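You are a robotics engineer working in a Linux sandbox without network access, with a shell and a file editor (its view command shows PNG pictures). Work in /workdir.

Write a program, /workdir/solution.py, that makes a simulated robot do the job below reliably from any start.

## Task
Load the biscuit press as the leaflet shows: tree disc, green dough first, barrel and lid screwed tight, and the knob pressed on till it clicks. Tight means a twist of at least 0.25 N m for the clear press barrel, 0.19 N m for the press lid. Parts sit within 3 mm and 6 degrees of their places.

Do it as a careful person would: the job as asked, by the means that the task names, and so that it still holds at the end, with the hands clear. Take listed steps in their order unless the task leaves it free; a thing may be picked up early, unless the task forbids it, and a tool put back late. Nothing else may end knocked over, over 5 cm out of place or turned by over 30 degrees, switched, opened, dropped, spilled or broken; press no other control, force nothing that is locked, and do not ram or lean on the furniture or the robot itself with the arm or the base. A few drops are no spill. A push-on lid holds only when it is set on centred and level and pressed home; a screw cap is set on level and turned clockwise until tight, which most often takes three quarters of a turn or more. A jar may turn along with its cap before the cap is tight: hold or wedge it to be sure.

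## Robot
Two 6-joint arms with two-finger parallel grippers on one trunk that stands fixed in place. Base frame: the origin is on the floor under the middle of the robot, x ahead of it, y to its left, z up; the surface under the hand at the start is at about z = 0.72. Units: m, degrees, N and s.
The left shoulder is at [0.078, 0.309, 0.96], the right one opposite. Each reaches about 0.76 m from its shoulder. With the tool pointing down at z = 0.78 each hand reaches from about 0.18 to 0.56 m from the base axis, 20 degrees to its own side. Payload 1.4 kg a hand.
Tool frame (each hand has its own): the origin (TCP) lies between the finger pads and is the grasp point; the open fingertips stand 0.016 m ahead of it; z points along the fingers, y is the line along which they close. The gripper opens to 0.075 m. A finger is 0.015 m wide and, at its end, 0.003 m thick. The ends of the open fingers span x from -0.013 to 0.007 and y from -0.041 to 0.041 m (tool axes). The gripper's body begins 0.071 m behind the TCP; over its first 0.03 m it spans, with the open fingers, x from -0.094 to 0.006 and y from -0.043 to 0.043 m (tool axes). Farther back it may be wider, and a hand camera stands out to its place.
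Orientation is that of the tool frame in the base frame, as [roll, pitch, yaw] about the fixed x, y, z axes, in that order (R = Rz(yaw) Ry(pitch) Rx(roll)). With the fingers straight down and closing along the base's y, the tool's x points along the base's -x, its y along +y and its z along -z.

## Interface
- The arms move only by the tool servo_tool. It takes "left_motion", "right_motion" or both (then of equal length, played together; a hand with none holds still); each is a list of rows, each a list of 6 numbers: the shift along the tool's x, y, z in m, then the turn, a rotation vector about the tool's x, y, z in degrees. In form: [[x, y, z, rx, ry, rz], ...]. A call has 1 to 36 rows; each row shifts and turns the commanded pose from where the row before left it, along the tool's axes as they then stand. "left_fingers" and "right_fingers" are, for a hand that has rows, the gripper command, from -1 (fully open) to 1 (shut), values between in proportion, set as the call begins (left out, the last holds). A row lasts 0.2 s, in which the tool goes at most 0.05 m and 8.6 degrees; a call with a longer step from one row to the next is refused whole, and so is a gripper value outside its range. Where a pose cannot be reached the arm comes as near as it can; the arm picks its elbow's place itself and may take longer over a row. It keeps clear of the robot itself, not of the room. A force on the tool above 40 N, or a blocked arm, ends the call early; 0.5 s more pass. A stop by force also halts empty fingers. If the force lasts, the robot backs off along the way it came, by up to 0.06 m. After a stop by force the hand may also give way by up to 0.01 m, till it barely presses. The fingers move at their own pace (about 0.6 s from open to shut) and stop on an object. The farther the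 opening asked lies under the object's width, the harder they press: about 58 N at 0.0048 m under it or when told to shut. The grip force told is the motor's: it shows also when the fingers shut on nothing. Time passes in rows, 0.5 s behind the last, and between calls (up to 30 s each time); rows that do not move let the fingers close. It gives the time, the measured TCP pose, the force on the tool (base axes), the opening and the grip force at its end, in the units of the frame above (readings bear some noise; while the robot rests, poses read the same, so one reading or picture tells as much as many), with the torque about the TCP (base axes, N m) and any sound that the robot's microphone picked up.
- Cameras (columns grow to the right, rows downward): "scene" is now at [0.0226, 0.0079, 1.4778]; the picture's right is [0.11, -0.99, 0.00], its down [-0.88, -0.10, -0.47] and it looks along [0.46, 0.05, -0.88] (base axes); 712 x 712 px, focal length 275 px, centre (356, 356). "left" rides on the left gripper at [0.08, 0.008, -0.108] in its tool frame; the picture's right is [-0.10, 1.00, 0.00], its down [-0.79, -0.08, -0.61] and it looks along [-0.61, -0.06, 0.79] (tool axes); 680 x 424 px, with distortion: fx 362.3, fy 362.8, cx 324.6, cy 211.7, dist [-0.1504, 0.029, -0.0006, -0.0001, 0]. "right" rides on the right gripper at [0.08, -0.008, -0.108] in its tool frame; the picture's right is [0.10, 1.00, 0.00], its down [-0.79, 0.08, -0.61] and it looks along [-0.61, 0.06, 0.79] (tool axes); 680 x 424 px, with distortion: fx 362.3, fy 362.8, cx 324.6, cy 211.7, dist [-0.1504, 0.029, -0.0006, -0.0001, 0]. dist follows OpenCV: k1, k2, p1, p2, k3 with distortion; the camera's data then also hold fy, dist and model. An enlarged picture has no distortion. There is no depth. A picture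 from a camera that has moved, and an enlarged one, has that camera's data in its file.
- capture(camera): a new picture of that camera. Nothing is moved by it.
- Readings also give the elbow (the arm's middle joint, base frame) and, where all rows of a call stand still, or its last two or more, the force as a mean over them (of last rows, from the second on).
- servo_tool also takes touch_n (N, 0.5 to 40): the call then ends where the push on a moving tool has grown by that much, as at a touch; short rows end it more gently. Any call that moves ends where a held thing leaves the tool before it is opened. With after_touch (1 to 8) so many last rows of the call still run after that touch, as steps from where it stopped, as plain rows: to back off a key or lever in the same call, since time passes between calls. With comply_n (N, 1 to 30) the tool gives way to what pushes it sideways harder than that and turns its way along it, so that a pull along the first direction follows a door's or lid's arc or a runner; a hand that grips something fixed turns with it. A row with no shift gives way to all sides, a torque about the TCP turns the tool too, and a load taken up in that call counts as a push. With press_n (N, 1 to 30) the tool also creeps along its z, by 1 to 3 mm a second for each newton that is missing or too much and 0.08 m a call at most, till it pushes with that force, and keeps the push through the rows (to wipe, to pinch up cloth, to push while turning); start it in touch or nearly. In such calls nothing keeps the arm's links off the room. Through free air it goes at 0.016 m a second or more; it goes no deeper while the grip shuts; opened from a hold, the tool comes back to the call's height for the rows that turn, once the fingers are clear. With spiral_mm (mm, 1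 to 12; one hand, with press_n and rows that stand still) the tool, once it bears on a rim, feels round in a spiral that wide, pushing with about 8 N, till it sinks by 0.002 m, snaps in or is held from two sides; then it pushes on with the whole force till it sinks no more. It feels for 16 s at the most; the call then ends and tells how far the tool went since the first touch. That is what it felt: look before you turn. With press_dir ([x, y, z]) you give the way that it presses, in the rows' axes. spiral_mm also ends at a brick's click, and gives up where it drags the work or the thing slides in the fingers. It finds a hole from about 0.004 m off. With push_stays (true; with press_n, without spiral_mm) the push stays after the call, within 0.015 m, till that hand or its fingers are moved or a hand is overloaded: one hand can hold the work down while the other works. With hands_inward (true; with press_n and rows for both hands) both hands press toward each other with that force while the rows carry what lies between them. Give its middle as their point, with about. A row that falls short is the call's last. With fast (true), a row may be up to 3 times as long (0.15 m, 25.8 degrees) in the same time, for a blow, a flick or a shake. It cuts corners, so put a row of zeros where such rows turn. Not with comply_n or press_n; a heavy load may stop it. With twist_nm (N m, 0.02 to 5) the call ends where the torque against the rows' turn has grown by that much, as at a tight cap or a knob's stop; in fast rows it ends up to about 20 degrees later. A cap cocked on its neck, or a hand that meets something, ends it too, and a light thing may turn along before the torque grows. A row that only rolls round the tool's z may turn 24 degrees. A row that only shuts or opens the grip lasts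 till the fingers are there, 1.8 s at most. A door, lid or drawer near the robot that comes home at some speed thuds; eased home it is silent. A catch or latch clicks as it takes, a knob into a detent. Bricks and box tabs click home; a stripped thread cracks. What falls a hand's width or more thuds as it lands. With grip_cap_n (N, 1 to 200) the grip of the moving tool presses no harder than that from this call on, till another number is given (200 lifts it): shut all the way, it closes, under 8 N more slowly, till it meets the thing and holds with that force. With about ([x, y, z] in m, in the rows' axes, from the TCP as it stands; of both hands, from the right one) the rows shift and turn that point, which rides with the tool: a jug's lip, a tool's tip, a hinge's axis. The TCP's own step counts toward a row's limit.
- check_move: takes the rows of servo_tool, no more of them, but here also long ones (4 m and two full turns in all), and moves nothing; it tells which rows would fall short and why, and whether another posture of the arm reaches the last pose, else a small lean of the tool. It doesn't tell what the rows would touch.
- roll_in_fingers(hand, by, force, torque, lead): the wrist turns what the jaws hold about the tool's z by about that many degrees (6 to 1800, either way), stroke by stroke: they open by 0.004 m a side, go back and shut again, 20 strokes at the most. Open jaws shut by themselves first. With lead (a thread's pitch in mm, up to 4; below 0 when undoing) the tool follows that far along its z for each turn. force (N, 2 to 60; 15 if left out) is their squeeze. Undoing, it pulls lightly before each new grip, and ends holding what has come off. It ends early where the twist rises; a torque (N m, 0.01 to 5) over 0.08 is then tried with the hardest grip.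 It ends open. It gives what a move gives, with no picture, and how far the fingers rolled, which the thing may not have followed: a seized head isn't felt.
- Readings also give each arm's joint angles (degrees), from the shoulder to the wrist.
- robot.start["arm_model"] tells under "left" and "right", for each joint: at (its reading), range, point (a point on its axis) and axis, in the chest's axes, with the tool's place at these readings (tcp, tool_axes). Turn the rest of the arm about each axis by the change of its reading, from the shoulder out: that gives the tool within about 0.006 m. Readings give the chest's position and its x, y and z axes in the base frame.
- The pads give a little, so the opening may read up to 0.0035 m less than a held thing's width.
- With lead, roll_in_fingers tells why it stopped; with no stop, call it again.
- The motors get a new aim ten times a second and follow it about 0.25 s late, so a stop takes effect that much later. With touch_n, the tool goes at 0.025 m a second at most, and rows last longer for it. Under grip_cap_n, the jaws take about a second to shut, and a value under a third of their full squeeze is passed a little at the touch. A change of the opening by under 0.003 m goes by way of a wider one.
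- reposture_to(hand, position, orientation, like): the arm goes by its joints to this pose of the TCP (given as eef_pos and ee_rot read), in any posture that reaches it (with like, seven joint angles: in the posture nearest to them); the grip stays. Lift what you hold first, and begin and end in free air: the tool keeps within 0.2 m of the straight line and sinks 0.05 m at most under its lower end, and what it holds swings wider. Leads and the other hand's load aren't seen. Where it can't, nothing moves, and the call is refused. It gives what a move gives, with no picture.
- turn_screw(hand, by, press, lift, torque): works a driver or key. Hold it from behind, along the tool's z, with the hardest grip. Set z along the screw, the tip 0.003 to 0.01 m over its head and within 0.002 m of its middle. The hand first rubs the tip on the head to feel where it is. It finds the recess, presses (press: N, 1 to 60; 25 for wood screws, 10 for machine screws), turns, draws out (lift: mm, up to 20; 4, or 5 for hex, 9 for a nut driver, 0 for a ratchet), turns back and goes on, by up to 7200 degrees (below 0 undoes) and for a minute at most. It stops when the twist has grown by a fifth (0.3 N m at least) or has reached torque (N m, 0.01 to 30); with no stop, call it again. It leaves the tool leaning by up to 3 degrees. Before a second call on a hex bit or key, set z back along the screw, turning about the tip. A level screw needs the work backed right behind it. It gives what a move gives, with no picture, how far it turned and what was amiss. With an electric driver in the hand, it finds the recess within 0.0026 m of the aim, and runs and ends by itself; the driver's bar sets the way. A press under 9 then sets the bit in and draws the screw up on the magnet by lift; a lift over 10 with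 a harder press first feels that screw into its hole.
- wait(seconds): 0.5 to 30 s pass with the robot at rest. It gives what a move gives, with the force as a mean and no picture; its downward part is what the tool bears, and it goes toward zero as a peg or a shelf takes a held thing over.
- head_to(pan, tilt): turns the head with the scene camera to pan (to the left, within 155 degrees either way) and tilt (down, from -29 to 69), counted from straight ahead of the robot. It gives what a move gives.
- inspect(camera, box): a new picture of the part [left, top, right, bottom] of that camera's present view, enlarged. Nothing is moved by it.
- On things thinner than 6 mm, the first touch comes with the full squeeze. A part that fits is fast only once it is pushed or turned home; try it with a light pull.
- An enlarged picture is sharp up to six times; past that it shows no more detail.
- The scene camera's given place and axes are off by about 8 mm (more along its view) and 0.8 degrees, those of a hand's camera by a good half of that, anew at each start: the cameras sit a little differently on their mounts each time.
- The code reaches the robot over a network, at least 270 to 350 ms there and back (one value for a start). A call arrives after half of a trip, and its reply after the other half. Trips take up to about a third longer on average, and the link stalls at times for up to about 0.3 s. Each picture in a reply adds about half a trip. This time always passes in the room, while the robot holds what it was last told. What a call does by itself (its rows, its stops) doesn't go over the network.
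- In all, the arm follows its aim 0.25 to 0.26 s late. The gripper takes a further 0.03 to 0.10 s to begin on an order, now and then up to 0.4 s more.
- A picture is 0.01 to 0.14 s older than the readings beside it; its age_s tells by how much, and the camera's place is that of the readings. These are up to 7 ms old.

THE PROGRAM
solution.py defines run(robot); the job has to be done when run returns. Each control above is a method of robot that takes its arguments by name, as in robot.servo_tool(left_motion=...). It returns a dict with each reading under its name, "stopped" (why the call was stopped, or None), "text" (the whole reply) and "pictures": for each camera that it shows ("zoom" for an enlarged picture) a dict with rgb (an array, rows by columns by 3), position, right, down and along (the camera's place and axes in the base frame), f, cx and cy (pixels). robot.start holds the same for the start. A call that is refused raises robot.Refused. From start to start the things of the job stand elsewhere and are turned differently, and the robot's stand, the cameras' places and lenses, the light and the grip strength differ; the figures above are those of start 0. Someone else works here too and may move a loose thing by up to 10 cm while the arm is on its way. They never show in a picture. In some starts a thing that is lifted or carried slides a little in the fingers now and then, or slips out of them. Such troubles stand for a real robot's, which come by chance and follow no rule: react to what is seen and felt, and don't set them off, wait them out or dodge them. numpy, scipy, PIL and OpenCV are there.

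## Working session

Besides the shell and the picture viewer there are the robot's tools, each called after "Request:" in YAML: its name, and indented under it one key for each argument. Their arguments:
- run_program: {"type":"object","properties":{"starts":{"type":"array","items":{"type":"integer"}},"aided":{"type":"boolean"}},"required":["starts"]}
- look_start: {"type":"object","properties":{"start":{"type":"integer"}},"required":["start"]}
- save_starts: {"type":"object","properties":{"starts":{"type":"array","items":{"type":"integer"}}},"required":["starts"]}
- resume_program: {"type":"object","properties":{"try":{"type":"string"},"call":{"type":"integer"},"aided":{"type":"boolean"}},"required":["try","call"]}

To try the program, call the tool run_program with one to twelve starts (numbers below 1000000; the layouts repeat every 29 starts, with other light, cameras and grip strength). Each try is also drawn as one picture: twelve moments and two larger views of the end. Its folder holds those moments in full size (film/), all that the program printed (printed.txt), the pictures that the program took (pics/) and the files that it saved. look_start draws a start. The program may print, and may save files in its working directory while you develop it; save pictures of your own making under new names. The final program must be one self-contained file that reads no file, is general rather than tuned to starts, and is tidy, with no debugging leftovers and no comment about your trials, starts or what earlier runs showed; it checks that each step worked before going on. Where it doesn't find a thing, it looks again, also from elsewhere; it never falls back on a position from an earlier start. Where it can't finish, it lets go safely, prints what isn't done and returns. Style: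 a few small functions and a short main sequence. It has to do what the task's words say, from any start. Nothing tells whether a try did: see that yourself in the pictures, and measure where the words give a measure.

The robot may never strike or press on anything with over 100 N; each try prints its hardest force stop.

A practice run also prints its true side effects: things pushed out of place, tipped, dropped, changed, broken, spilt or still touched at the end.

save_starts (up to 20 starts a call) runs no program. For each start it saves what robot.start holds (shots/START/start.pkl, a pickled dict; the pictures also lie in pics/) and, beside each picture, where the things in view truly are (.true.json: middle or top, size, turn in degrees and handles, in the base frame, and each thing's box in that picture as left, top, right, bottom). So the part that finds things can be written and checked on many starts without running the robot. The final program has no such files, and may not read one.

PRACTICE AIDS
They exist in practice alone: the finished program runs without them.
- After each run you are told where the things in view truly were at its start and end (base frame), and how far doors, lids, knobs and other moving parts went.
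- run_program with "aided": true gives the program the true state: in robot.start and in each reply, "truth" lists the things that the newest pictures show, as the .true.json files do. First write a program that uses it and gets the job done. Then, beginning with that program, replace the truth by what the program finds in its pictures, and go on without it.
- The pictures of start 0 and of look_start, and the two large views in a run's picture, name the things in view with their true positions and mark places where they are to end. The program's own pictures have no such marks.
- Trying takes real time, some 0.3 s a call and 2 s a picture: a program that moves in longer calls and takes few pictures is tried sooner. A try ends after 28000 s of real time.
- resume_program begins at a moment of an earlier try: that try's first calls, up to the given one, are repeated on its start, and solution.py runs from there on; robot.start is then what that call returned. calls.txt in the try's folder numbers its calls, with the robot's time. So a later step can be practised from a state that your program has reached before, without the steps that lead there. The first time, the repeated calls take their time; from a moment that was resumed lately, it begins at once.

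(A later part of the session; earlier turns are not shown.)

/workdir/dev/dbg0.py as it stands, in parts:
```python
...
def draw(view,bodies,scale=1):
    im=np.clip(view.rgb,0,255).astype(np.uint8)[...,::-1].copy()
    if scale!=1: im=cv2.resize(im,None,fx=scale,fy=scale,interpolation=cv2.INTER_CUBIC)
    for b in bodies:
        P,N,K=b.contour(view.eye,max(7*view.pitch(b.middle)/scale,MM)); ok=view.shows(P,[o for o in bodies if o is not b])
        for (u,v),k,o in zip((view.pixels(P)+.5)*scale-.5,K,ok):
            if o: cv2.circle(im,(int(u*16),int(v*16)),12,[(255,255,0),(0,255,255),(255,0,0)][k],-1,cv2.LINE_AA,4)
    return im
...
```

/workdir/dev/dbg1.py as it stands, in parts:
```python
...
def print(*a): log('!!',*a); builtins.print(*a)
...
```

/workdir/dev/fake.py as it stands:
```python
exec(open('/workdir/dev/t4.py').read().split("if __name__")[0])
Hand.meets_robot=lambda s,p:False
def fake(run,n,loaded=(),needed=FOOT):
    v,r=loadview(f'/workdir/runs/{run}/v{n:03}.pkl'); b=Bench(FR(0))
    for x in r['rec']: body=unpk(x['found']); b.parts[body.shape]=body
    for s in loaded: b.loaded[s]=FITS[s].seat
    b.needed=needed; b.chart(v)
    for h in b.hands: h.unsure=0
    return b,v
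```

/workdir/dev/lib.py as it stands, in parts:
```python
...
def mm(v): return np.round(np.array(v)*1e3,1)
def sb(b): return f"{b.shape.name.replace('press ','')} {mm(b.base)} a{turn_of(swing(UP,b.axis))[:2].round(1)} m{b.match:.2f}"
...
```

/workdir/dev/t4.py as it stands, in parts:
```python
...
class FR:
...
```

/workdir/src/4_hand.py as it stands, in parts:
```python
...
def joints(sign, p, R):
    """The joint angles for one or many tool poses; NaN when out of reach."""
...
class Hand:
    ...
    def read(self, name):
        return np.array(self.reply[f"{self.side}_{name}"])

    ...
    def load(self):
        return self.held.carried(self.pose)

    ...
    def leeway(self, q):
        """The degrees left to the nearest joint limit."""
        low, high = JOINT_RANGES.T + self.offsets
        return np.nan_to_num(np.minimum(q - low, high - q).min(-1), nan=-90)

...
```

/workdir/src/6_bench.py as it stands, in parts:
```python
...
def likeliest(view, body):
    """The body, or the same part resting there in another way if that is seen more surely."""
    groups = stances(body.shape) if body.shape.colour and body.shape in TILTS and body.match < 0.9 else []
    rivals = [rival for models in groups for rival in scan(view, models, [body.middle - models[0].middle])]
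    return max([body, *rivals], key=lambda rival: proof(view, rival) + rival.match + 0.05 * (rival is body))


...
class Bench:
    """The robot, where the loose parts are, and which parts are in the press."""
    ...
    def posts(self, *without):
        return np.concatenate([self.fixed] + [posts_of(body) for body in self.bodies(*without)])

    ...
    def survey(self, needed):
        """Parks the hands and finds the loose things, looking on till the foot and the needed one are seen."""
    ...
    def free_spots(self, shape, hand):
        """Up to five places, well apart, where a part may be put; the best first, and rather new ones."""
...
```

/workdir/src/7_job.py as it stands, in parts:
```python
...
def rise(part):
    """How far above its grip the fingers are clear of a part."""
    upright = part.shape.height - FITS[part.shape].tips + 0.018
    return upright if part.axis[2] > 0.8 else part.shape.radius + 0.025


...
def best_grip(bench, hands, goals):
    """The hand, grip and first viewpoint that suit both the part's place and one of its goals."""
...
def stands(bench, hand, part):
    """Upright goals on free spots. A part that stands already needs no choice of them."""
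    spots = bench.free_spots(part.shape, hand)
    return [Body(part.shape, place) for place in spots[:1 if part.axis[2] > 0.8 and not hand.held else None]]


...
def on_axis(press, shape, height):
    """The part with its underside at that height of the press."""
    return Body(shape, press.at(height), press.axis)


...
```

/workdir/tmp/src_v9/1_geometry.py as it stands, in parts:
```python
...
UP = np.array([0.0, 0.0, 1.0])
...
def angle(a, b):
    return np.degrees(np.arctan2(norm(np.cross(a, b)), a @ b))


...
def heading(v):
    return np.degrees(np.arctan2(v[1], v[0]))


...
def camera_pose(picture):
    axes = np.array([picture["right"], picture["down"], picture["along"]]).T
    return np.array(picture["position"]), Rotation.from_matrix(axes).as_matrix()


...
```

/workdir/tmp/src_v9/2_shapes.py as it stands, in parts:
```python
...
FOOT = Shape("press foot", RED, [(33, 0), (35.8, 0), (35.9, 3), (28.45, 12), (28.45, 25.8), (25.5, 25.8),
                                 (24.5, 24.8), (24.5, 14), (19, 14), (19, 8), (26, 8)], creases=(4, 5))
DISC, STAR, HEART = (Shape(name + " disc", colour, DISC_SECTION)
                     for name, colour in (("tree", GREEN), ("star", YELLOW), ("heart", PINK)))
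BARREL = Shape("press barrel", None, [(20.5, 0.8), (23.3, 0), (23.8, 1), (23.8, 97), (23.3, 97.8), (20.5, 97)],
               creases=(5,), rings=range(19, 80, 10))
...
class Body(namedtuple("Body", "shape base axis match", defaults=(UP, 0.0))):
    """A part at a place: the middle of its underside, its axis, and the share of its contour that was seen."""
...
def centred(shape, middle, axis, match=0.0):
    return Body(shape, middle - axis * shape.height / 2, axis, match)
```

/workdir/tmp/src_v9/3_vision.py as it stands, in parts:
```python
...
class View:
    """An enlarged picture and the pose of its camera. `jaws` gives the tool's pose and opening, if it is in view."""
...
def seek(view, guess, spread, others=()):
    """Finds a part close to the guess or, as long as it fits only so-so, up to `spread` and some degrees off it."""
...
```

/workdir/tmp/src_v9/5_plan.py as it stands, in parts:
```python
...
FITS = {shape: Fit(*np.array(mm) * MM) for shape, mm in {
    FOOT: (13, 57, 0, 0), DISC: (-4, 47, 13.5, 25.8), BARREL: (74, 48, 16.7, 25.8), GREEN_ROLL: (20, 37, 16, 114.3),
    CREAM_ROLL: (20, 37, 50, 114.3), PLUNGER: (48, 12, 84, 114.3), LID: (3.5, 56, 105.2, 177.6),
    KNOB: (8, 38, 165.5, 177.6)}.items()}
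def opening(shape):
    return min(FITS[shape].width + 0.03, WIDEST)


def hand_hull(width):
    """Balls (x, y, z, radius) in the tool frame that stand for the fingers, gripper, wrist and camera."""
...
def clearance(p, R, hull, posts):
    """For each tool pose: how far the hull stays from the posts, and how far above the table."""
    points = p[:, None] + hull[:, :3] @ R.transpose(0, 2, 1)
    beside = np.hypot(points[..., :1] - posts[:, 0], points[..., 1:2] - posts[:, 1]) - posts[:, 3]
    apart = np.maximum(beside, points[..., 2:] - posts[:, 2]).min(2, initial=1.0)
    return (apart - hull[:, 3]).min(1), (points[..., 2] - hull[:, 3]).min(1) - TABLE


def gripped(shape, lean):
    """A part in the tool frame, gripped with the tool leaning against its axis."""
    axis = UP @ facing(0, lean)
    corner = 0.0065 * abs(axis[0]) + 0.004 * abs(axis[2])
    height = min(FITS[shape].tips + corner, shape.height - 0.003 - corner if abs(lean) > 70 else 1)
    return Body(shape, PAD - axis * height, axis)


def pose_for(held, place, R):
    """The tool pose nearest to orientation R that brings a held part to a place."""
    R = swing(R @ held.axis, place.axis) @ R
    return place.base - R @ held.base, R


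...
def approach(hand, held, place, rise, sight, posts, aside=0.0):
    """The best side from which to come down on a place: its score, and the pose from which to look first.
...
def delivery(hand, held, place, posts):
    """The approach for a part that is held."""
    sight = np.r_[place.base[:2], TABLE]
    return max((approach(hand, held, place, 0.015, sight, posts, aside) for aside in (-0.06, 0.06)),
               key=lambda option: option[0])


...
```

View /workdir/runs/062_start26/film.png

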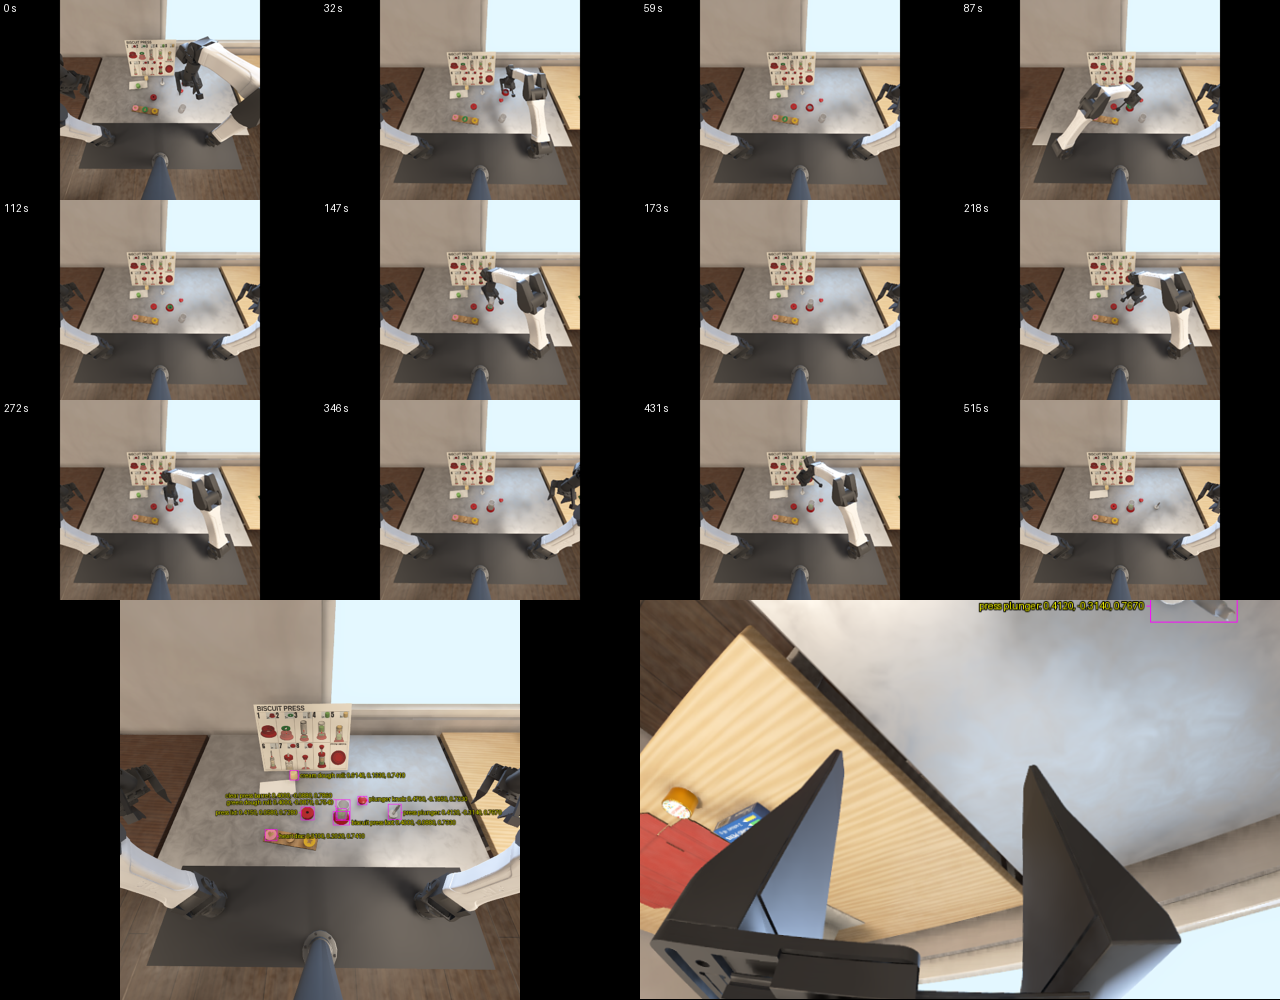

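```bash
cd /workdir && cp -r src tmp/src_v10 && cp solution.py tmp/solution_v10.py && ls runs/062_start26 runs/062_start26/pics | head -150; tail -70 runs/062_start26/calls.txt | cut -c1-200; cat mk.sh; cat dev/t52.py
```

```text
runs/062_start26:
calls.txt
film
film.png
pics
printed.txt
solution.py

runs/062_start26/pics:
000_left.json
000_left.png
000_right.json
000_right.png
000_scene.json
000_scene.png
001_left.json
001_left.png
002_right.json
002_right.png
005_zoom.json
005_zoom.png
009_zoom.json
009_zoom.png
011_zoom.json
011_zoom.png
012_zoom.json
012_zoom.png
017_zoom.json
017_zoom.png
022_zoom.json
022_zoom.png
033_zoom.json
033_zoom.png
043_zoom.json
043_zoom.png
044_zoom.json
044_zoom.png
049_zoom.json
049_zoom.png
054_zoom.json
054_zoom.png
067_zoom.json
067_zoom.png
071_zoom.json
071_zoom.png
083_zoom.json
083_zoom.png
086_zoom.json
086_zoom.png
090_zoom.json
090_zoom.png
095_zoom.json
095_zoom.png
096_zoom.json
096_zoom.png
101_zoom.json
101_zoom.png
105_zoom.json
105_zoom.png
115_zoom.json
115_zoom.png
119_zoom.json
119_zoom.png
129_zoom.json
129_zoom.png
132_zoom.json
132_zoom.png
136_zoom.json
136_zoom.png
141_zoom.json
141_zoom.png
142_zoom.json
142_zoom.png
148_zoom.json
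148_zoom.png
149_zoom.json
149_zoom.png
152_zoom.json
152_zoom.png
180_zoom.json
180_zoom.png
206_zoom.json
206_zoom.png
234_zoom.json
234_zoom.png
252_zoom.json
252_zoom.png
272_zoom.json
272_zoom.png
279_zoom.json
279_zoom.png
280_zoom.json
280_zoom.png
285_zoom.json
285_zoom.png
289_zoom.json
289_zoom.png
297_zoom.json
297_zoom.png
300_zoom.json
300_zoom.png
304_zoom.json
304_zoom.png
309_zoom.json
309_zoom.png
313_zoom.json
313_zoom.png
316_zoom.json
316_zoom.png
320_zoom.json
320_zoom.png
321_zoom.json
321_zoom.png
327_zoom.json
327_zoom.png
331_zoom.json
331_zoom.png
332_zoom.json
332_zoom.png
337_zoom.json
337_zoom.png
342_zoom.json
342_zoom.png
351_zoom.json
351_zoom.png
360_zoom.json
360_zoom.png
361_zoom.json
361_zoom.png
363_zoom.json
363_zoom.png
364_zoom.json
364_zoom.png
366_zoom.json
366_zoom.png
367_zoom.json
367_zoom.png
369_zoom.json
369_zoom.png
370_zoom.json
370_zoom.png
372_zoom.json
372_zoom.png
373_zoom.json
373_zoom.png
375_zoom.json
375_zoom.png
376_zoom.json
376_zoom.png
379_zoom.json
291 414.3 s servo_tool
292 415.6 s head_to
293 416.0 s inspect
294 416.6 s inspect
295 419.4 s check_move
296 420.2 s check_move
297 420.7 s check_move
298 426.5 s servo_tool
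299 426.9 s inspect
300 427.9 s check_move
301 428.3 s check_move
302 431.0 s servo_tool
303 431.3 s inspect
304 431.9 s check_move
305 434.8 s servo_tool
306 436.1 s servo_tool
307 437.3 s servo_tool
308 437.9 s check_move
309 443.6 s servo_tool
310 443.9 s check_move
311 445.6 s servo_tool
312 446.1 s inspect
313 446.7 s check_move
314 448.7 s servo_tool
315 449.7 s servo_tool
316 451.2 s servo_tool
317 451.7 s check_move
318 455.8 s servo_tool
319 457.1 s head_to
320 457.5 s inspect
321 458.1 s inspect
322 461.4 s head_to
323 461.7 s inspect
324 462.3 s inspect
325 465.8 s head_to
326 466.2 s inspect
327 466.8 s inspect
328 470.2 s head_to
329 470.6 s inspect
330 471.1 s inspect
331 474.5 s head_to
332 474.9 s inspect
333 475.4 s inspect
334 478.9 s head_to
335 479.3 s inspect
336 479.8 s inspect
337 483.1 s head_to
338 483.5 s inspect
339 484.0 s inspect
340 487.3 s head_to
341 487.7 s inspect
342 488.3 s inspect
343 491.7 s head_to
344 492.1 s inspect
345 492.6 s inspect
346 496.1 s head_to
347 496.5 s inspect
348 497.1 s inspect
349 500.6 s head_to
350 500.9 s inspect
351 501.5 s inspect
352 504.8 s head_to
353 505.2 s inspect
354 505.7 s inspect
355 509.3 s head_to
356 509.7 s inspect
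357 510.2 s inspect
358 513.5 s head_to
359 513.9 s inspect
360 514.5 s inspect
cat src/[1-9]*.py dev/dbg0.py dev/dbg1.py $1 > solution.py
python3 -m py_compile solution.py
# offline: planning after a fall. args: part, k0, kstep
exec(open('/workdir/dev/fake.py').read())
def fetch(bench,grip,goals):
    global o,flip; s=goals[0].shape; part=bench.parts[s]
    if flip and s is BARREL and part.axis[2]>.9: flip=False; bench.parts[s]=part.reversed; o+=' !'; raise Trouble('')
    o+=f" {'' if s is S else s.name.split()[-1][:3]+':'}{grip.hand.side[0]}{angle(grip.held.axis,-UP):.0f}"
    grip.hand.held=grip.held; del bench.parts[s]
travel=check_load=Hand.nudge=Hand.look=Bench.park=lambda *a,**k:None
def let_go(h): h.held=None
def put_in(b,h): return True
def survey(b,n): b.needed=n
def dare(bench, action, *a):
    try: return action(bench,*a)
    except Trouble as t:
        if 'room' in str(t): raise
Bench.survey=survey; FR.Refused=KeyboardInterrupt
S=NAMES[sys.argv[1]]; runs={}
for d in sorted(glob.glob('runs/04[269]_*')): runs[int(d.split('start')[1])%29]=d
tot=[]
for k in sorted(runs)[int(sys.argv[2])::int(sys.argv[3])]:
    t=open(runs[k]+'/log.txt').read(); i=t.rfind('== fetch '+S.name)
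    if i<0: continue
    n=int(re.findall(r'survey@(\d+)',t[:i])[-1]); rng=np.random.default_rng(k); line=''
    for rep in range(int(sys.argv[4])):
        L=list(FITS); b,v=fake(runs[k][5:],n,L[1:L.index(S)],S); posts=b.posts(S)
        while True:
            w=rng.random(); p=flat(b.parts[S].base*w+b.press.base*(1-w)+rng.normal(0,.04,3))+UP*TABLE
            body=resting(S,turn(UP*rng.uniform(0,360))@turn([0,TILTS[S][-1 if S in ROLLS else rep%len(TILTS[S])],0])@UP).carried((p,np.eye(3))); B=balls_of(body)
            if (norm(B[:,None,:2]-posts[:,:2])-posts[:,3]-B[:,3:]).min()>0 and p[0]>.24: break
        b.parts[S]=body; flip=True; o=''
        try: ok=persist(b,load,S)
        except Trouble: ok=False
        tot.append(ok); line+=f' |{o[:60]}'+('' if ok else f' FAIL{(p[:2]*100).round()}y{heading(body.axis):.0f}')
    print(k,line,flush=True)
print(sum(tot),len(tot))
```

```bash
cd /workdir && cat dev/fake.py; cat dev/dbg0.py dev/dbg1.py | head -150; ls runs/062_start26/pics | tail -8; python3 -c "
import cv2,glob,numpy as np
f=sorted(glob.glob('runs/062_start26/pics/*_zoom.png'))[-2:]
a,b=[cv2.imread(x) for x in f]
print(a.shape)
cv2.imwrite('tmp/m.png',np.hstack([a,b]))
"
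```

```text
exec(open('/workdir/dev/t4.py').read().split("if __name__")[0])
Hand.meets_robot=lambda s,p:False
def fake(run,n,loaded=(),needed=FOOT):
    v,r=loadview(f'/workdir/runs/{run}/v{n:03}.pkl'); b=Bench(FR(0))
    for x in r['rec']: body=unpk(x['found']); b.parts[body.shape]=body
    for s in loaded: b.loaded[s]=FITS[s].seat
    b.needed=needed; b.chart(v)
    for h in b.hands: h.unsure=0
    return b,v
import re,builtins,pickle,os
np.set_printoptions(precision=4,suppress=True,linewidth=200)
def log(*a):
    with open('log.txt','a') as f: builtins.print(re.sub(r'(?<=\S) +',' ',' '.join(map(str,a))).replace('[ ','[').replace(' ]',']'),file=f)
SH=dict(foot=FOOT,tree=DISC,star=STAR,heart=HEART,barrel=BARREL,green=GREEN_ROLL,cream=CREAM_ROLL,lid=LID,knob=KNOB,plunger=PLUNGER)
GAP=True
def mm(v): return np.round(np.array(v)*1e3,1)
def rp(L,h): return np.array(L[h+'_eef_pos']),Rotation.from_euler('xyz',L[h+'_ee_rot'],degrees=True).as_matrix()
class Spy:
    def __init__(s,r): s.r=r; s.Refused=r.Refused; s.start=r.start; 'scene' in r.start['pictures'] or r.start['pictures'].update(r.capture(camera='scene')['pictures']); s.truth={}; s.note(r.start,True); s.last=r.start; s.aim={h:rp(r.start,h) for h in ('left','right')}
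    def note(s,rep,quiet=False):
        o=''
        for t in rep.get('truth') or []:
            n=[k for k,v in SH.items() if t['name'].endswith(v.name)]; n=n[0] if n else t['name']
            key=(t['centre'],t.get('yaw'),t.get('tilt'))
            if n in s.truth and s.truth[n]!=key: o+=f" |{n} {[round(x*1e3) for x in key[0]]} y{key[1]} t{key[2]}"
            s.truth[n]=key
        return o
    def true(s,shape):
        n=[k for k,v in SH.items() if v is shape][0]
        return Body(shape,np.array(s.truth[n][0])-UP*shape.height/2)
    def __getattr__(s,name):
        def call(**kw):
            L=getattr(s.r,name)(**kw); n=s.r._n-1; s.n=n; o=s.note(L)
            h=kw.get('hand') or ('left' if 'left_motion' in kw else 'right' if 'right_motion' in kw else None)
            if name=='check_move':
                if 'short' in L['text'] or n<12: log(f'#{n}',L['text'][:200])
            elif h:
                s.last=L
                for row in kw.get(h+'_motion',[]): s.aim[h]=chain(s.aim[h],(np.array(row[:3]),turn(row[3:])))
                sg=1 if h=='left' else -1; gap=f"gap{mm(s.aim[h][0]-L[h+'_eef_pos'])}{(joints(sg,*s.aim[h])-joints(sg,*rp(L,h))).round(1)}" if GAP else ''
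                pickle.dump((n,h,s.aim[h],{k:v for k,v in L.items() if k not in('pictures','text')}),open('replies.pkl','ab'))
                extra=[l for l in L['text'].split('\n') if l and not l.startswith(('left_','right_','left joints','right joints','chest','head pan','time_s'))]
                opt={k:v for k,v in kw.items() if not k.endswith('_motion') and k!='hand'}
                log(f"#{n} t{L['time_s']} {h[0]} {mm(L[h+'_eef_pos'])} {gap} F{np.round(L[h+'_force']).astype(int)} T{L[h+'_wrist_torque']} w{mm(L[h+'_gripper_width'])} g{L[h+'_grasp_force']:.0f}",name if name!='servo_tool' else '',opt or '',*extra,o)
            elif o: log(f'#{n}',name,o)
            return L
        return call
def draw(view,bodies,scale=1):
    im=np.clip(view.rgb,0,255).astype(np.uint8)[...,::-1].copy()
    if scale!=1: im=cv2.resize(im,None,fx=scale,fy=scale,interpolation=cv2.INTER_CUBIC)
    for b in bodies:
        P,N,K=b.contour(view.eye,max(7*view.pitch(b.middle)/scale,MM)); ok=view.shows(P,[o for o in bodies if o is not b])
        for (u,v),k,o in zip((view.pixels(P)+.5)*scale-.5,K,ok):
            if o: cv2.circle(im,(int(u*16),int(v*16)),12,[(255,255,0),(0,255,255),(255,0,0)][k],-1,cv2.LINE_AA,4)
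    return im
def sb(b): return f"{b.shape.name.replace('press ','')} {mm(b.base)} a{turn_of(swing(UP,b.axis))[:2].round(1)} m{b.match:.2f}"
def pk(b): return ([k for k,v in SH.items() if v is b.shape][0],b.base,b.axis,b.match)
def dump(n,view,**kw):
    pickle.dump(dict(png=cv2.imencode('.png',np.clip(view.rgb,0,255).astype(np.uint8))[1],f=view.f,centre=view.centre,pose=(view.eye,view.R),jaws=view.jaws,**kw),open(f'v{n:03}.pkl','wb'))

# ---- debugging wrappers
GAP=False
def _wrap(name,show):
    f=globals()[name]
    def g(*a,**k):
        r=f(*a,**k); show(r,*a,**k); return r
    g.__name__=name; globals()[name]=g
def _enter(name,txt=lambda *a,**k:''):
    f=globals()[name]
    def g(*a,**k):
        log('==',name,txt(*a,**k))
        return f(*a,**k)
    g.__name__=name; globals()[name]=g
def print(*a): log('!!',*a); builtins.print(*a)
def pk(b): return ([k for k,v in SH.items() if v is b.shape][0] if not isinstance(b.shape,Stack) else [(pk(Body(s,0))[0],z) for s,z in b.shape.parts],b.base,b.axis,b.match)
def _rec(r,view,guess,others,args):
    log(f'   see@{SPY.n}',sb(r),'d',mm(r.base-guess.base))
    view.rec=getattr(view,'rec',[])+[dict(guess=pk(guess),found=pk(r),others=[pk(o) for o in others],args=args)]
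    dump(SPY.n,view,rec=view.rec)
_wrap('seek',lambda r,view,guess,spread,others=():_rec(r,view,guess,others,spread))
def _rel(part,press):
    b=part.seen_from((press.base,swing(UP,press.axis))); return f'{mm(b.base)} tilt {angle(b.axis,UP):.1f}'
_wrap('sight',lambda r,hand,*a:log('   OFF',_rel(hand.load,r)))
_wrap('check_seat',lambda r,*a:log('   SEAT',_rel(r[1],r[0]),round(r[1].match,2)))
_wrap('dough_in',lambda r,*a:log('   DOUGH',round(r,2)))
_wrap('best_grip',lambda r,*a:log('   GRIP',r.hand.side[0],round(angle(r.held.axis,-UP)),f's{r.score:.0f}'))
_wrap('stroke',lambda r,hand,push:log('   FELT',np.round(np.array(r)*100).astype(int)) if r else 0)
_enter('fetch',lambda b,g,goal,*a:goal[0].shape.name); _enter('tighten'); _enter('set_down')
_enter('put_in'); _enter('pass_rim',lambda h,p,R,*a:mm(a))
_chart=Bench.chart
def chart(self,view):
    _chart(self,view); o=''
    for s,b in self.parts.items():
        n=pk(b)[0]; e=b.middle-SPY.true(s).middle if n in SPY.truth else np.zeros(3)
        o+=f' {n}{b.match*100:.0f}'+(f'!!{mm(e)}' if norm(e)>.04 else '')
    log(f'   survey@{SPY.n}',o); dump(SPY.n,view,rec=[dict(found=pk(b)) for b in self.parts.values()])
Bench.chart=chart
_cmp=Hand.compare
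def compare(self,seen,known):
    log('   drift',mm(self.drift),'->',mm(seen.base-known.base),'offs',self.offsets.round(1)); _cmp(self,seen,known)
Hand.compare=compare
_sv=Bench.survey
def survey(self,n):
    import time
    if time.time()-T0>LIMIT: raise Trouble('out of time')
    _sv(self,n)
Bench.survey=survey
import time; T0=time.time(); LIMIT=3000
_run=run
def run(robot):
    global SPY
    import time; SPY=Spy(robot); t0=time.time(); _run(SPY); log('real',round(time.time()-t0),'cpu',round(time.process_time()))
_wrap('likeliest',lambda r,view,body:log('   LIKE',sb(body),round(proof(view,body),2),'->',sb(r),round(proof(view,r),2)) if r is not body else 0)
_views=Bench.views
def views(self):
    for k,v in enumerate(_views(self)):
        if k: dump(SPY.n,v,rec=[],truth=dict(SPY.truth)); log(f'   view{k}@{SPY.n}')
        yield v
Bench.views=views
398_zoom.json
398_zoom.png
399_zoom.json
399_zoom.png
401_zoom.json
401_zoom.png
402_zoom.json
402_zoom.png
(712, 712, 3)
```

View /workdir/tmp/m.png

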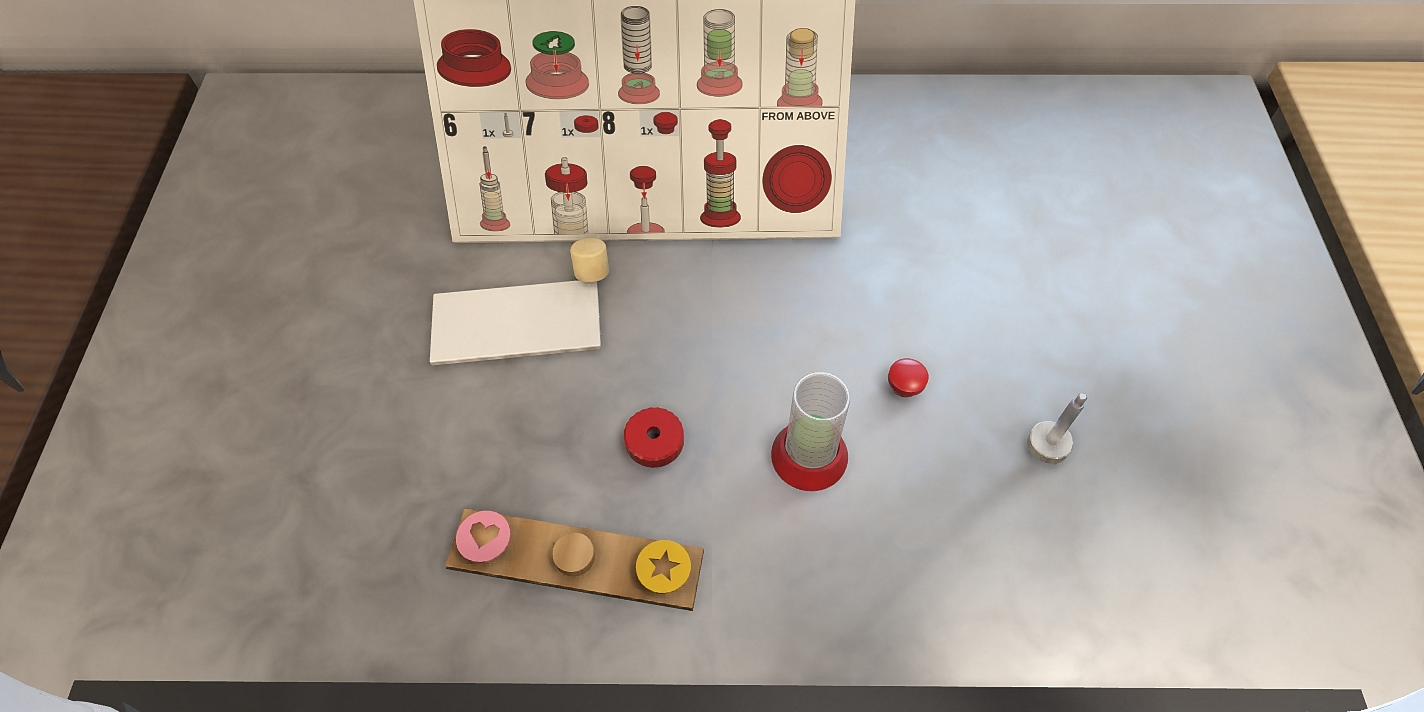

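```bash
cd /workdir && sed -n 1,40p dev/t4.py; cat dev/t80.py | head -40; cat runs/062_start26/pics/401_zoom.json
```

```text
exec(open('/workdir/dev/lib.py').read())
import json
class FR:
    def __init__(s,k): s.start=pickle.load(open(f'shots/{k}/start.pkl','rb'))
    def capture(s,camera): return s.start
def truth(k):
    T={}
    for f in glob.glob(f'shots/{k}/pics/*.true.json'):
        d=json.load(open(f))
        for t in (d if isinstance(d,list) else d['things']): T[t['name']]=t
    if os.path.exists(f'runs/008_start{k}/truth.pkl'):
        for t in pickle.load(open(f'runs/008_start{k}/truth.pkl','rb')): T[t['name']]=t
    return list(T.values())
if __name__=='__main__':
  for k in range(19):
    r=FR(k); hands=[Hand(r,s) for s in ('left','right')]; T=truth(k); B={s:true_body(T,s) for s in NAMES.values()}; B={s:b for s,b in B.items() if b}
    o=''; t0=time.time()
    for s in FITS:
        if s not in B: o+=' --'; continue
        part=B.pop(s); posts=np.concatenate([posts_of(b) for b in B.values()]+[np.zeros((0,4))])
        res=[(approach(h,gripped(s,l),part,s.height-FITS[s].tips+.018,part.base,posts),h,l) for h in hands for l in range(0,61,5)]
        (sc,pose),h,l=max(res,key=lambda x:x[0][0]-abs(x[2]-15)/8); p,R=pose_for(gripped(s,l),part,pose[1])
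        ap,ab=clearance(p[None],R[None],hand_hull(opening(s)),posts)
        o+=f" | {s.name.replace('press ','').replace('plunger k','k')[:3]} {h.side[0]}{l} c{ap[0]*1e3:.0f} f{leeway(joints(h.sign,p,R)):.0f}"
    print(k,o,[t['centre'][:2] for t in T if 'board' in t['name']],round(time.time()-t0,1))
# first surveys on all stored first panoramas
exec(open('/workdir/dev/t4.py').read().split("if __name")[0])
Bench.park=lambda *a:None
D=[d for d in pickle.load(open('tmp/firsts.pkl','rb')) if d[0] not in(1,132)]
if len(sys.argv)>2: D=[d for d in D if str(d[0]) in sys.argv[2].split(',')]
X=[]
for k,f,T in D[int(sys.argv[1])::2]:
    v,_=loadview(f); b=Bench(FR(k%29)); b.views=lambda:[v]; t0=time.time(); b.survey(FOOT); P=b.parts; o=''; row=[]
    for n,s in NAMES.items():
        bad=s in P and n in T and norm(v.pixels(P[s].middle)-v.pixels(unpk(T[n]).middle))>6
        row.append(0 if s not in P else -1 if bad else P[s].match)
        if row[-1]<1.12 or P[s].axis[2]<.99: o+=f' {n}{row[-1]:.2f}'+(f't{angle(P[s].axis,UP):.0f}' if s in P else '')
    X.append(row+[time.time()-t0,len(b.fixed)])
    if o or len(sys.argv)>2: print(k,o,np.round(X[-1],2) if len(sys.argv)>2 else '',flush=True)
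print(list(NAMES)); print(np.percentile(X,[0,10,50,100],0).round(2))
{"position": [0.0258, -0.0001, 1.4804], "right": [-0.0014, -1.0, 0.0], "down": [-0.8664, 0.0012, -0.4993], "along": [0.4993, -0.0007, -0.8664], "f": 892.9, "cx": 712.0, "cy": 375.6, "age_s": 0.121}
```

```bash
cd /workdir && cat dev/lib.py | head -30; cat > dev/un.py <<'E'
# helpers for unaided runs: rebuild panoramas from pics/
exec(open('/workdir/dev/fake.py').read())
def pic(f):
    d=json.load(open(f[:-4]+'.json')); d['rgb']=cv2.imread(f)[...,::-1]; return d
def panos(run):
    F=sorted(glob.glob(f'runs/{run}/pics/*_zoom.png'),key=lambda f:int(f.split('/')[-1].split('_')[0])); F=[f for f in F if json.load(open(f[:-4]+'.json'))['position'][2]>1.4]
    return list(zip(F[::2],F[1::2]))
def pano(pair):
    left,right=map(pic,pair)
    exposure = np.median((left["rgb"][:, -4:].mean(1) + 1) / (right["rgb"][:, :4].mean(1) + 1), 0)
    return View({**left, "rgb": np.hstack([left["rgb"], right["rgb"] * exposure])}, camera_pose(left))
def bench_at(run,k,loaded,needed):
    v=pano(panos(run)[k]); b=Bench(FR(0)); b.views=lambda:[v]; b.park=lambda h:None
    for s in loaded: b.loaded[s]=FITS[s].seat
    b.survey(needed)
    for h in b.hands: h.unsure=0
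    return b,v
E
cat > dev/t90.py <<'E'
exec(open('/workdir/dev/un.py').read())
b,v=bench_at('062_start26',-1,[DISC,BARREL,GREEN_ROLL],CREAM_ROLL)
for s,x in b.parts.items(): print(sb(x))
print(b.fixed[3:])
part=b.parts[CREAM_ROLL]; posts=b.posts(CREAM_ROLL)
for h in b.hands:
  for lean in range(-65,66,5):
    held=gripped(CREAM_ROLL,lean)
    sc,pose=approach(h,held,part,rise(part),part.base,posts)
    if sc>-1e9:
        p,R=pose_for(held,part,pose[1]); ap,ab=clearance(p[None],R[None],hand_hull(opening(CREAM_ROLL)),posts)
        print(h.side,lean,round(sc,1),mm(ap),mm(ab),h.leeway(joints(h.sign,p,R)).round(),R[:,2].round(2),round(approach(h,held,part,rise(part),part.base,b.posts(CREAM_ROLL)[:3])[0],1))
E
python3 dev/t90.py
```

```text
import glob,pickle,time,sys,os
exec(''.join(open(f).read()+'\n' for f in sorted(glob.glob('/workdir/src/[0-9]*.py'))))
np.set_printoptions(precision=4,suppress=True,linewidth=170)
NAMES=dict(foot=FOOT,tree=DISC,star=STAR,heart=HEART,barrel=BARREL,green=GREEN_ROLL,cream=CREAM_ROLL,lid=LID,knob=KNOB,plunger=PLUNGER)
def loadpic(tag):
    c,rep,tr=pickle.load(open(tag+'.pkl','rb')); c['rgb']=cv2.imread(tag+'.png')[...,::-1].copy(); return c,rep,tr
def true_body(tr,shape):
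    t=[t for t in tr if t['name'].endswith(shape.name)]
    if not t: return None
    return Body(shape,np.array(t[0]['centre'])-UP*shape.height/2)
def draw(view,bodies,scale=1,img=None):
    im=np.clip(view.rgb,0,255).astype(np.uint8)[...,::-1].copy() if img is None else img
    if scale!=1: im=cv2.resize(im,None,fx=scale,fy=scale,interpolation=cv2.INTER_CUBIC)
    for b in bodies:
        P,N,K=b.contour(view.eye,max(8*view.pitch(b.middle)/scale,MM)); ok=view.shows(P,[o for o in bodies if o is not b])
        for (u,v),k,o in zip((view.pixels(P)+.5)*scale-.5,K,ok):
            if o: cv2.circle(im,(int(u*16),int(v*16)),12,[(255,255,0),(0,255,255),(255,0,0)][k],-1,cv2.LINE_AA,4)
    return im
def unpk(t): return Body(NAMES[t[0]] if isinstance(t[0],str) else Stack([(NAMES[n],z) for n,z in t[0]]),*t[1:])
def loadview(f):
    d=pickle.load(open(f,'rb')); v=View(dict(rgb=cv2.imdecode(d['png'],1),f=d['f'],cx=d['centre'][0]+.5,cy=d['centre'][1]+.5),d['pose'],d['jaws']); return v,d
def mm(v): return np.round(np.array(v)*1e3,1)
def sb(b): return f"{b.shape.name.replace('press ','')} {mm(b.base)} a{turn_of(swing(UP,b.axis))[:2].round(1)} m{b.match:.2f}"
def replies(d):
    o=[]
    with open(d+'/replies.pkl','rb') as f:
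        while True:
            try: o.append(pickle.load(f))
            except EOFError: return o
def rp(L,h): return np.array(L[h+'_eef_pos']),Rotation.from_euler('xyz',L[h+'_ee_rot'],degrees=True).as_matrix()
foot [377.9 -91.3 720. ] a[0. 0.] m1.60
cream dough roll [592.  125.8 720. ] a[0. 0.] m1.38
plunger [ 388.9 -316.7  720. ] a[0. 0.] m1.58
lid [393.3  53.6 720. ] a[0. 0.] m1.44
plunger knob [ 452.3 -189.   720. ] a[0. 0.] m1.42
star disc [264.8  41.  740. ] a[0. 0.] m1.49
heart disc [291.8 197.7 740. ] a[0. 0.] m1.50
[[ 0.64  0.08  0.99  0.02]
 [ 0.65 -0.02  0.99  0.02]
 [ 0.65 -0.01  0.99  0.02]
 [ 0.65  0.06  0.99  0.02]
 [ 0.65  0.22  0.99  0.02]
 [ 0.65  0.23  0.99  0.02]
 [ 0.65  0.24  0.99  0.02]
 [ 0.66 -0.03  0.99  0.02]
 [ 0.66  0.    0.99  0.02]
 [ 0.66  0.01  0.99  0.02]
 [ 0.66  0.25  0.99  0.02]
 [ 0.67 -0.1   0.99  0.02]
 [ 0.67 -0.09  0.99  0.02]
 [ 0.68 -0.11  0.99  0.02]
 [ 0.68 -0.08  0.99  0.02]
 [ 0.68 -0.07  0.99  0.02]
 [ 0.69 -0.12  0.99  0.02]
 [ 0.7  -0.13  0.99  0.02]
 [ 0.7  -0.06  0.99  0.02]
 [ 0.7   0.15  0.99  0.02]
 [ 0.7   0.16  0.99  0.02]
 [ 0.7   0.17  0.99  0.02]
 [ 0.71  0.07  0.99  0.02]
 [ 0.71  0.14  0.99  0.02]
 [ 0.71  0.18  0.99  0.02]
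 [ 0.73  0.09  0.99  0.02]
 [ 0.79  0.05  0.99  0.02]
 [ 0.81  0.04  0.99  0.02]
 [ 0.84  0.1   0.99  0.02]
 [ 0.85  0.11  0.99  0.02]
 [ 0.85  0.19  0.99  0.02]
 [ 0.85  0.2   0.99  0.02]
 [ 0.86  0.21  0.99  0.02]
 [ 0.87  0.27  0.99  0.02]
 [ 0.87  0.28  0.99  0.02]
 [ 0.87  0.29  0.99  0.02]
 [ 0.87  0.3   0.99  0.02]
 [ 0.88  0.26  0.99  0.02]
 [ 0.88  0.31  0.99  0.02]
 [ 0.88  0.32  0.99  0.02]
 [ 0.89  0.33  0.99  0.02]]
left -65 -198.4 [-12.] [-28.1] 6.0 [ 0.16 -0.89 -0.42] -198.4
left -60 -136.9 [-12.] [-17.8] 9.0 [ 0.15 -0.85 -0.5 ] -136.9
left -55 -74.1 [-11.9] [-7.4] 10.0 [ 0.14 -0.81 -0.57] -74.1
left -50 22.6 [9.2] [3.2] 5.0 [ 0.59  0.49 -0.64] 29.4
left -45 22.6 [8.9] [13.9] 6.0 [ 0.54  0.45 -0.71] 32.4
left -40 22.6 [8.6] [22.2] 6.0 [ 0.49  0.41 -0.77] 32.7
left -35 -33.8 [8.4] [22.7] 6.0 [ 0.44  0.37 -0.82] 32.2
left -30 -27.6 [7.5] [22.7] 6.0 [ 0.38  0.32 -0.87] 31.8
left -25 -25.5 [4.5] [22.8] 5.0 [ 0.32  0.27 -0.91] 31.3
left -20 -28.4 [1.6] [22.8] 5.0 [ 0.26  0.22 -0.94] 30.2
left -15 -33.9 [-3.9] [22.9] 4.0 [ 0.2   0.17 -0.97] 28.6
left 20 -40.9 [-10.9] [23.2] 15.0 [ 0.32 -0.12 -0.94] 32.9
left 25 -34.1 [-4.1] [23.2] 19.0 [ 0.21 -0.37 -0.91] 38.9
left 30 -26.2 [3.8] [23.2] 29.0 [ 0.25 -0.43 -0.87] 39.4
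left 35 34.5 [12.4] [23.3] 45.0 [ 0.5  -0.29 -0.82] 39.4
left 40 36.9 [22.5] [23.3] 46.0 [ 0.56 -0.32 -0.77] 39.4
left 45 39.2 [29.3] [23.4] 44.0 [ 0.66 -0.24 -0.71] 39.4
left 50 39.4 [34.] [14.1] 44.0 [ 0.72 -0.26 -0.64] 39.4
left 55 -26.8 [15.8] [0.5] 39.0 [ 0.82 -0.   -0.57] -26.8
left 60 -108.1 [16.] [-13.] 38.0 [ 0.87 -0.   -0.5 ] -108.1
left 65 -188.7 [16.8] [-26.4] 38.0 [ 0.91 -0.   -0.42] -188.7
right 50 -28.1 [1.9] [14.1] 13.0 [ 0.66  0.38 -0.64] 34.3
right 55 -27.7 [2.3] [0.5] 24.0 [ 0.63  0.53 -0.57] -26.8
right 60 -108.1 [-3.7] [-13.] 17.0 [ 0.85  0.15 -0.5 ] -108.1
right 65 -188.7 [-2.1] [-26.4] 16.0 [ 0.89  0.16 -0.42] -188.7
```

```bash
cd /workdir && cat > dev/t91.py <<'E'
exec(open('/workdir/dev/un.py').read())
b,v=bench_at('062_start26',-1,[DISC,BARREL,GREEN_ROLL],CREAM_ROLL)
S=CREAM_ROLL; h=b.hands[0]; part=b.parts[S]
goal=on_axis(b.press,S,FITS[S].mouth)
for un,dr in ((0,np.zeros(3)),(0,np.array([.02,0,0])),(0,np.array([.02,-.02,-.01]))):
  h.unsure=un; h.drift=dr
  print('press',[(l,round(delivery(h,gripped(S,l),goal,b.posts(S,FOOT))[0])) for l in (-50,-45,-40,30,35,40,45,50)])
  for sp in b.free_spots(S,h):
    print(sp,[(l,round(max(-999,delivery(h,gripped(S,l),Body(S,sp),b.posts(S))[0]))) for l in (-50,-45,-40,30,35,40,45,50)])
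  g=best_grip(b,b.hands,[goal]); print(g.score,g.hand.side,angle(g.held.axis,-UP))
E
python3 dev/t91.py; sed -n 255,300p runs/062_start26/calls.txt | tr '\n' ';'
```

```text
press [(-50, 32), (-45, 32), (-40, 32), (30, 37), (35, 37), (40, 37), (45, 37), (50, 37)]
[ 0.33 -0.01  0.72] [(-50, -31), (-45, 19), (-40, 23), (30, 34), (35, 33), (40, 32), (45, 32), (50, 29)]
[0.4  0.17 0.72] [(-50, 33), (-45, 36), (-40, 36), (30, 39), (35, 39), (40, 38), (45, 37), (50, 36)]
[ 0.35 -0.21  0.72] [(-50, -67), (-45, -63), (-40, -58), (30, -39), (35, -33), (40, -30), (45, -33), (50, -42)]
[0.38 0.27 0.72] [(-50, 34), (-45, 36), (-40, 37), (30, 39), (35, 38), (40, 37), (45, 36), (50, 36)]
[0.39 0.37 0.72] [(-50, 33), (-45, 36), (-40, 37), (30, 39), (35, 39), (40, 38), (45, 37), (50, 36)]
52.42019360755141 left 45.000000000000014
press [(-50, 32), (-45, 32), (-40, 32), (30, 37), (35, 37), (40, 37), (45, 37), (50, 38)]
[ 0.33 -0.01  0.72] [(-50, -31), (-45, 20), (-40, 24), (30, 34), (35, 33), (40, 32), (45, 32), (50, 29)]
[0.4  0.17 0.72] [(-50, 33), (-45, 36), (-40, 36), (30, 39), (35, 39), (40, 38), (45, 37), (50, 36)]
[ 0.35 -0.21  0.72] [(-50, -67), (-45, -999), (-40, -999), (30, -30), (35, -26), (40, -30), (45, -33), (50, -35)]
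[0.38 0.27 0.72] [(-50, 33), (-45, 36), (-40, 36), (30, 39), (35, 39), (40, 38), (45, 37), (50, 36)]
[0.39 0.37 0.72] [(-50, 33), (-45, 36), (-40, 36), (30, 39), (35, 39), (40, 39), (45, 38), (50, 36)]
52.88779669583988 left 45.000000000000014
press [(-50, 31), (-45, 31), (-40, 31), (30, 37), (35, 37), (40, 37), (45, 37), (50, 37)]
[ 0.33 -0.01  0.72] [(-50, -31), (-45, 19), (-40, 23), (30, 34), (35, 33), (40, 32), (45, 32), (50, 29)]
[0.4  0.17 0.72] [(-50, 33), (-45, 36), (-40, 36), (30, 39), (35, 39), (40, 38), (45, 37), (50, 37)]
[ 0.35 -0.21  0.72] [(-50, -999), (-45, -999), (-40, -999), (30, -999), (35, -26), (40, -30), (45, -33), (50, -42)]
[0.38 0.27 0.72] [(-50, 33), (-45, 36), (-40, 36), (30, 39), (35, 39), (40, 38), (45, 37), (50, 36)]
[0.39 0.37 0.72] [(-50, 33), (-45, 36), (-40, 36), (30, 39), (35, 39), (40, 39), (45, 37), (50, 37)]
52.466271227734595 left 45.000000000000014
255 362.2 s check_move;256 364.3 s servo_tool;257 365.6 s servo_tool;258 366.9 s servo_tool;259 367.3 s check_move;260 370.4 s servo_tool;261 370.8 s inspect;262 371.7 s check_move;263 374.6 s servo_tool;264 374.9 s inspect;265 375.9 s check_move;266 377.3 s servo_tool;267 378.6 s servo_tool;268 379.0 s inspect;269 380.8 s servo_tool;270 382.1 s servo_tool;271 383.4 s servo_tool;272 384.6 s servo_tool;273 385.0 s inspect;274 386.0 s check_move;275 388.1 s servo_tool;276 388.5 s inspect;277 390.1 s servo_tool;278 391.4 s servo_tool;279 391.8 s inspect;280 392.7 s check_move;281 397.8 s servo_tool;282 399.2 s head_to;283 399.6 s inspect;284 400.1 s inspect;285 402.6 s check_move;286 403.1 s check_move;287 407.3 s servo_tool;288 408.6 s servo_tool;289 409.0 s inspect;290 409.8 s check_move;291 414.3 s servo_tool;292 415.6 s head_to;293 416.0 s inspect;294 416.6 s inspect;295 419.4 s check_move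;296 420.2 s check_move;297 420.7 s check_move;298 426.5 s servo_tool;299 426.9 s inspect;300 427.9 s check_move;
```

```bash
cd /workdir && cat > dev/t92.py <<'E'
exec(open('/workdir/dev/un.py').read())
run='062_start26'
F=sorted(glob.glob(f'runs/{run}/pics/*_zoom.png'))
for f in F:
    n=int(f.split('/')[-1][:3])
    if 318<n<345: print(n,json.load(open(f[:-4]+'.json'))['position'])
p=pic(f'runs/{run}/pics/327_zoom.png'); v=View(p,camera_pose(p))
g=Body(CREAM_ROLL,np.array([.614,.133,.724]))
part=seek(v,likeliest(v,seek(v,g,0.04)),0.01); print(sb(part),angle(part.axis,UP),heading(part.axis))
cv2.imwrite('tmp/m.png',draw(v,[part]))
b,v=bench_at(run,-1,[DISC,BARREL,GREEN_ROLL],CREAM_ROLL)
S=CREAM_ROLL; h=b.hands[0]; b.parts[S]=part=centred(S,b.parts[S].middle,part.axis)
posts=b.posts(S); goals=stands(b,h,part)
for lean in range(-65,71,5):
    held=gripped(S,lean)
    sc,pose=approach(h,held,part,rise(part),part.base,posts)
    if sc>-1e9: print(lean,round(sc,1),round(delivery(h,held,goals[0],posts)[0],1))
E
python3 dev/t92.py
```

```text
320 [0.0258, -0.0001, 1.4804]
321 [0.0258, -0.0001, 1.4804]
327 [0.4177, 0.2042, 0.8228]
331 [0.0258, -0.0001, 1.4804]
332 [0.0258, -0.0001, 1.4804]
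337 [0.4484, -0.2394, 0.9065]
342 [0.5052, -0.1409, 0.8953]
cream dough roll [603.8 133.5 714.7] a[-2.4 19.2] m0.91 19.34865243120036 7.237881358595103
-65 -53.4 -198.4
-60 -42.6 -136.9
-55 -131.6 -74.1
40 -43.6 32.5
45 -34.0 31.8
50 -27.1 29.2
55 -24.6 -26.8
60 30.5 -108.1
65 32.9 -188.7
70 34.5 -268.0
```

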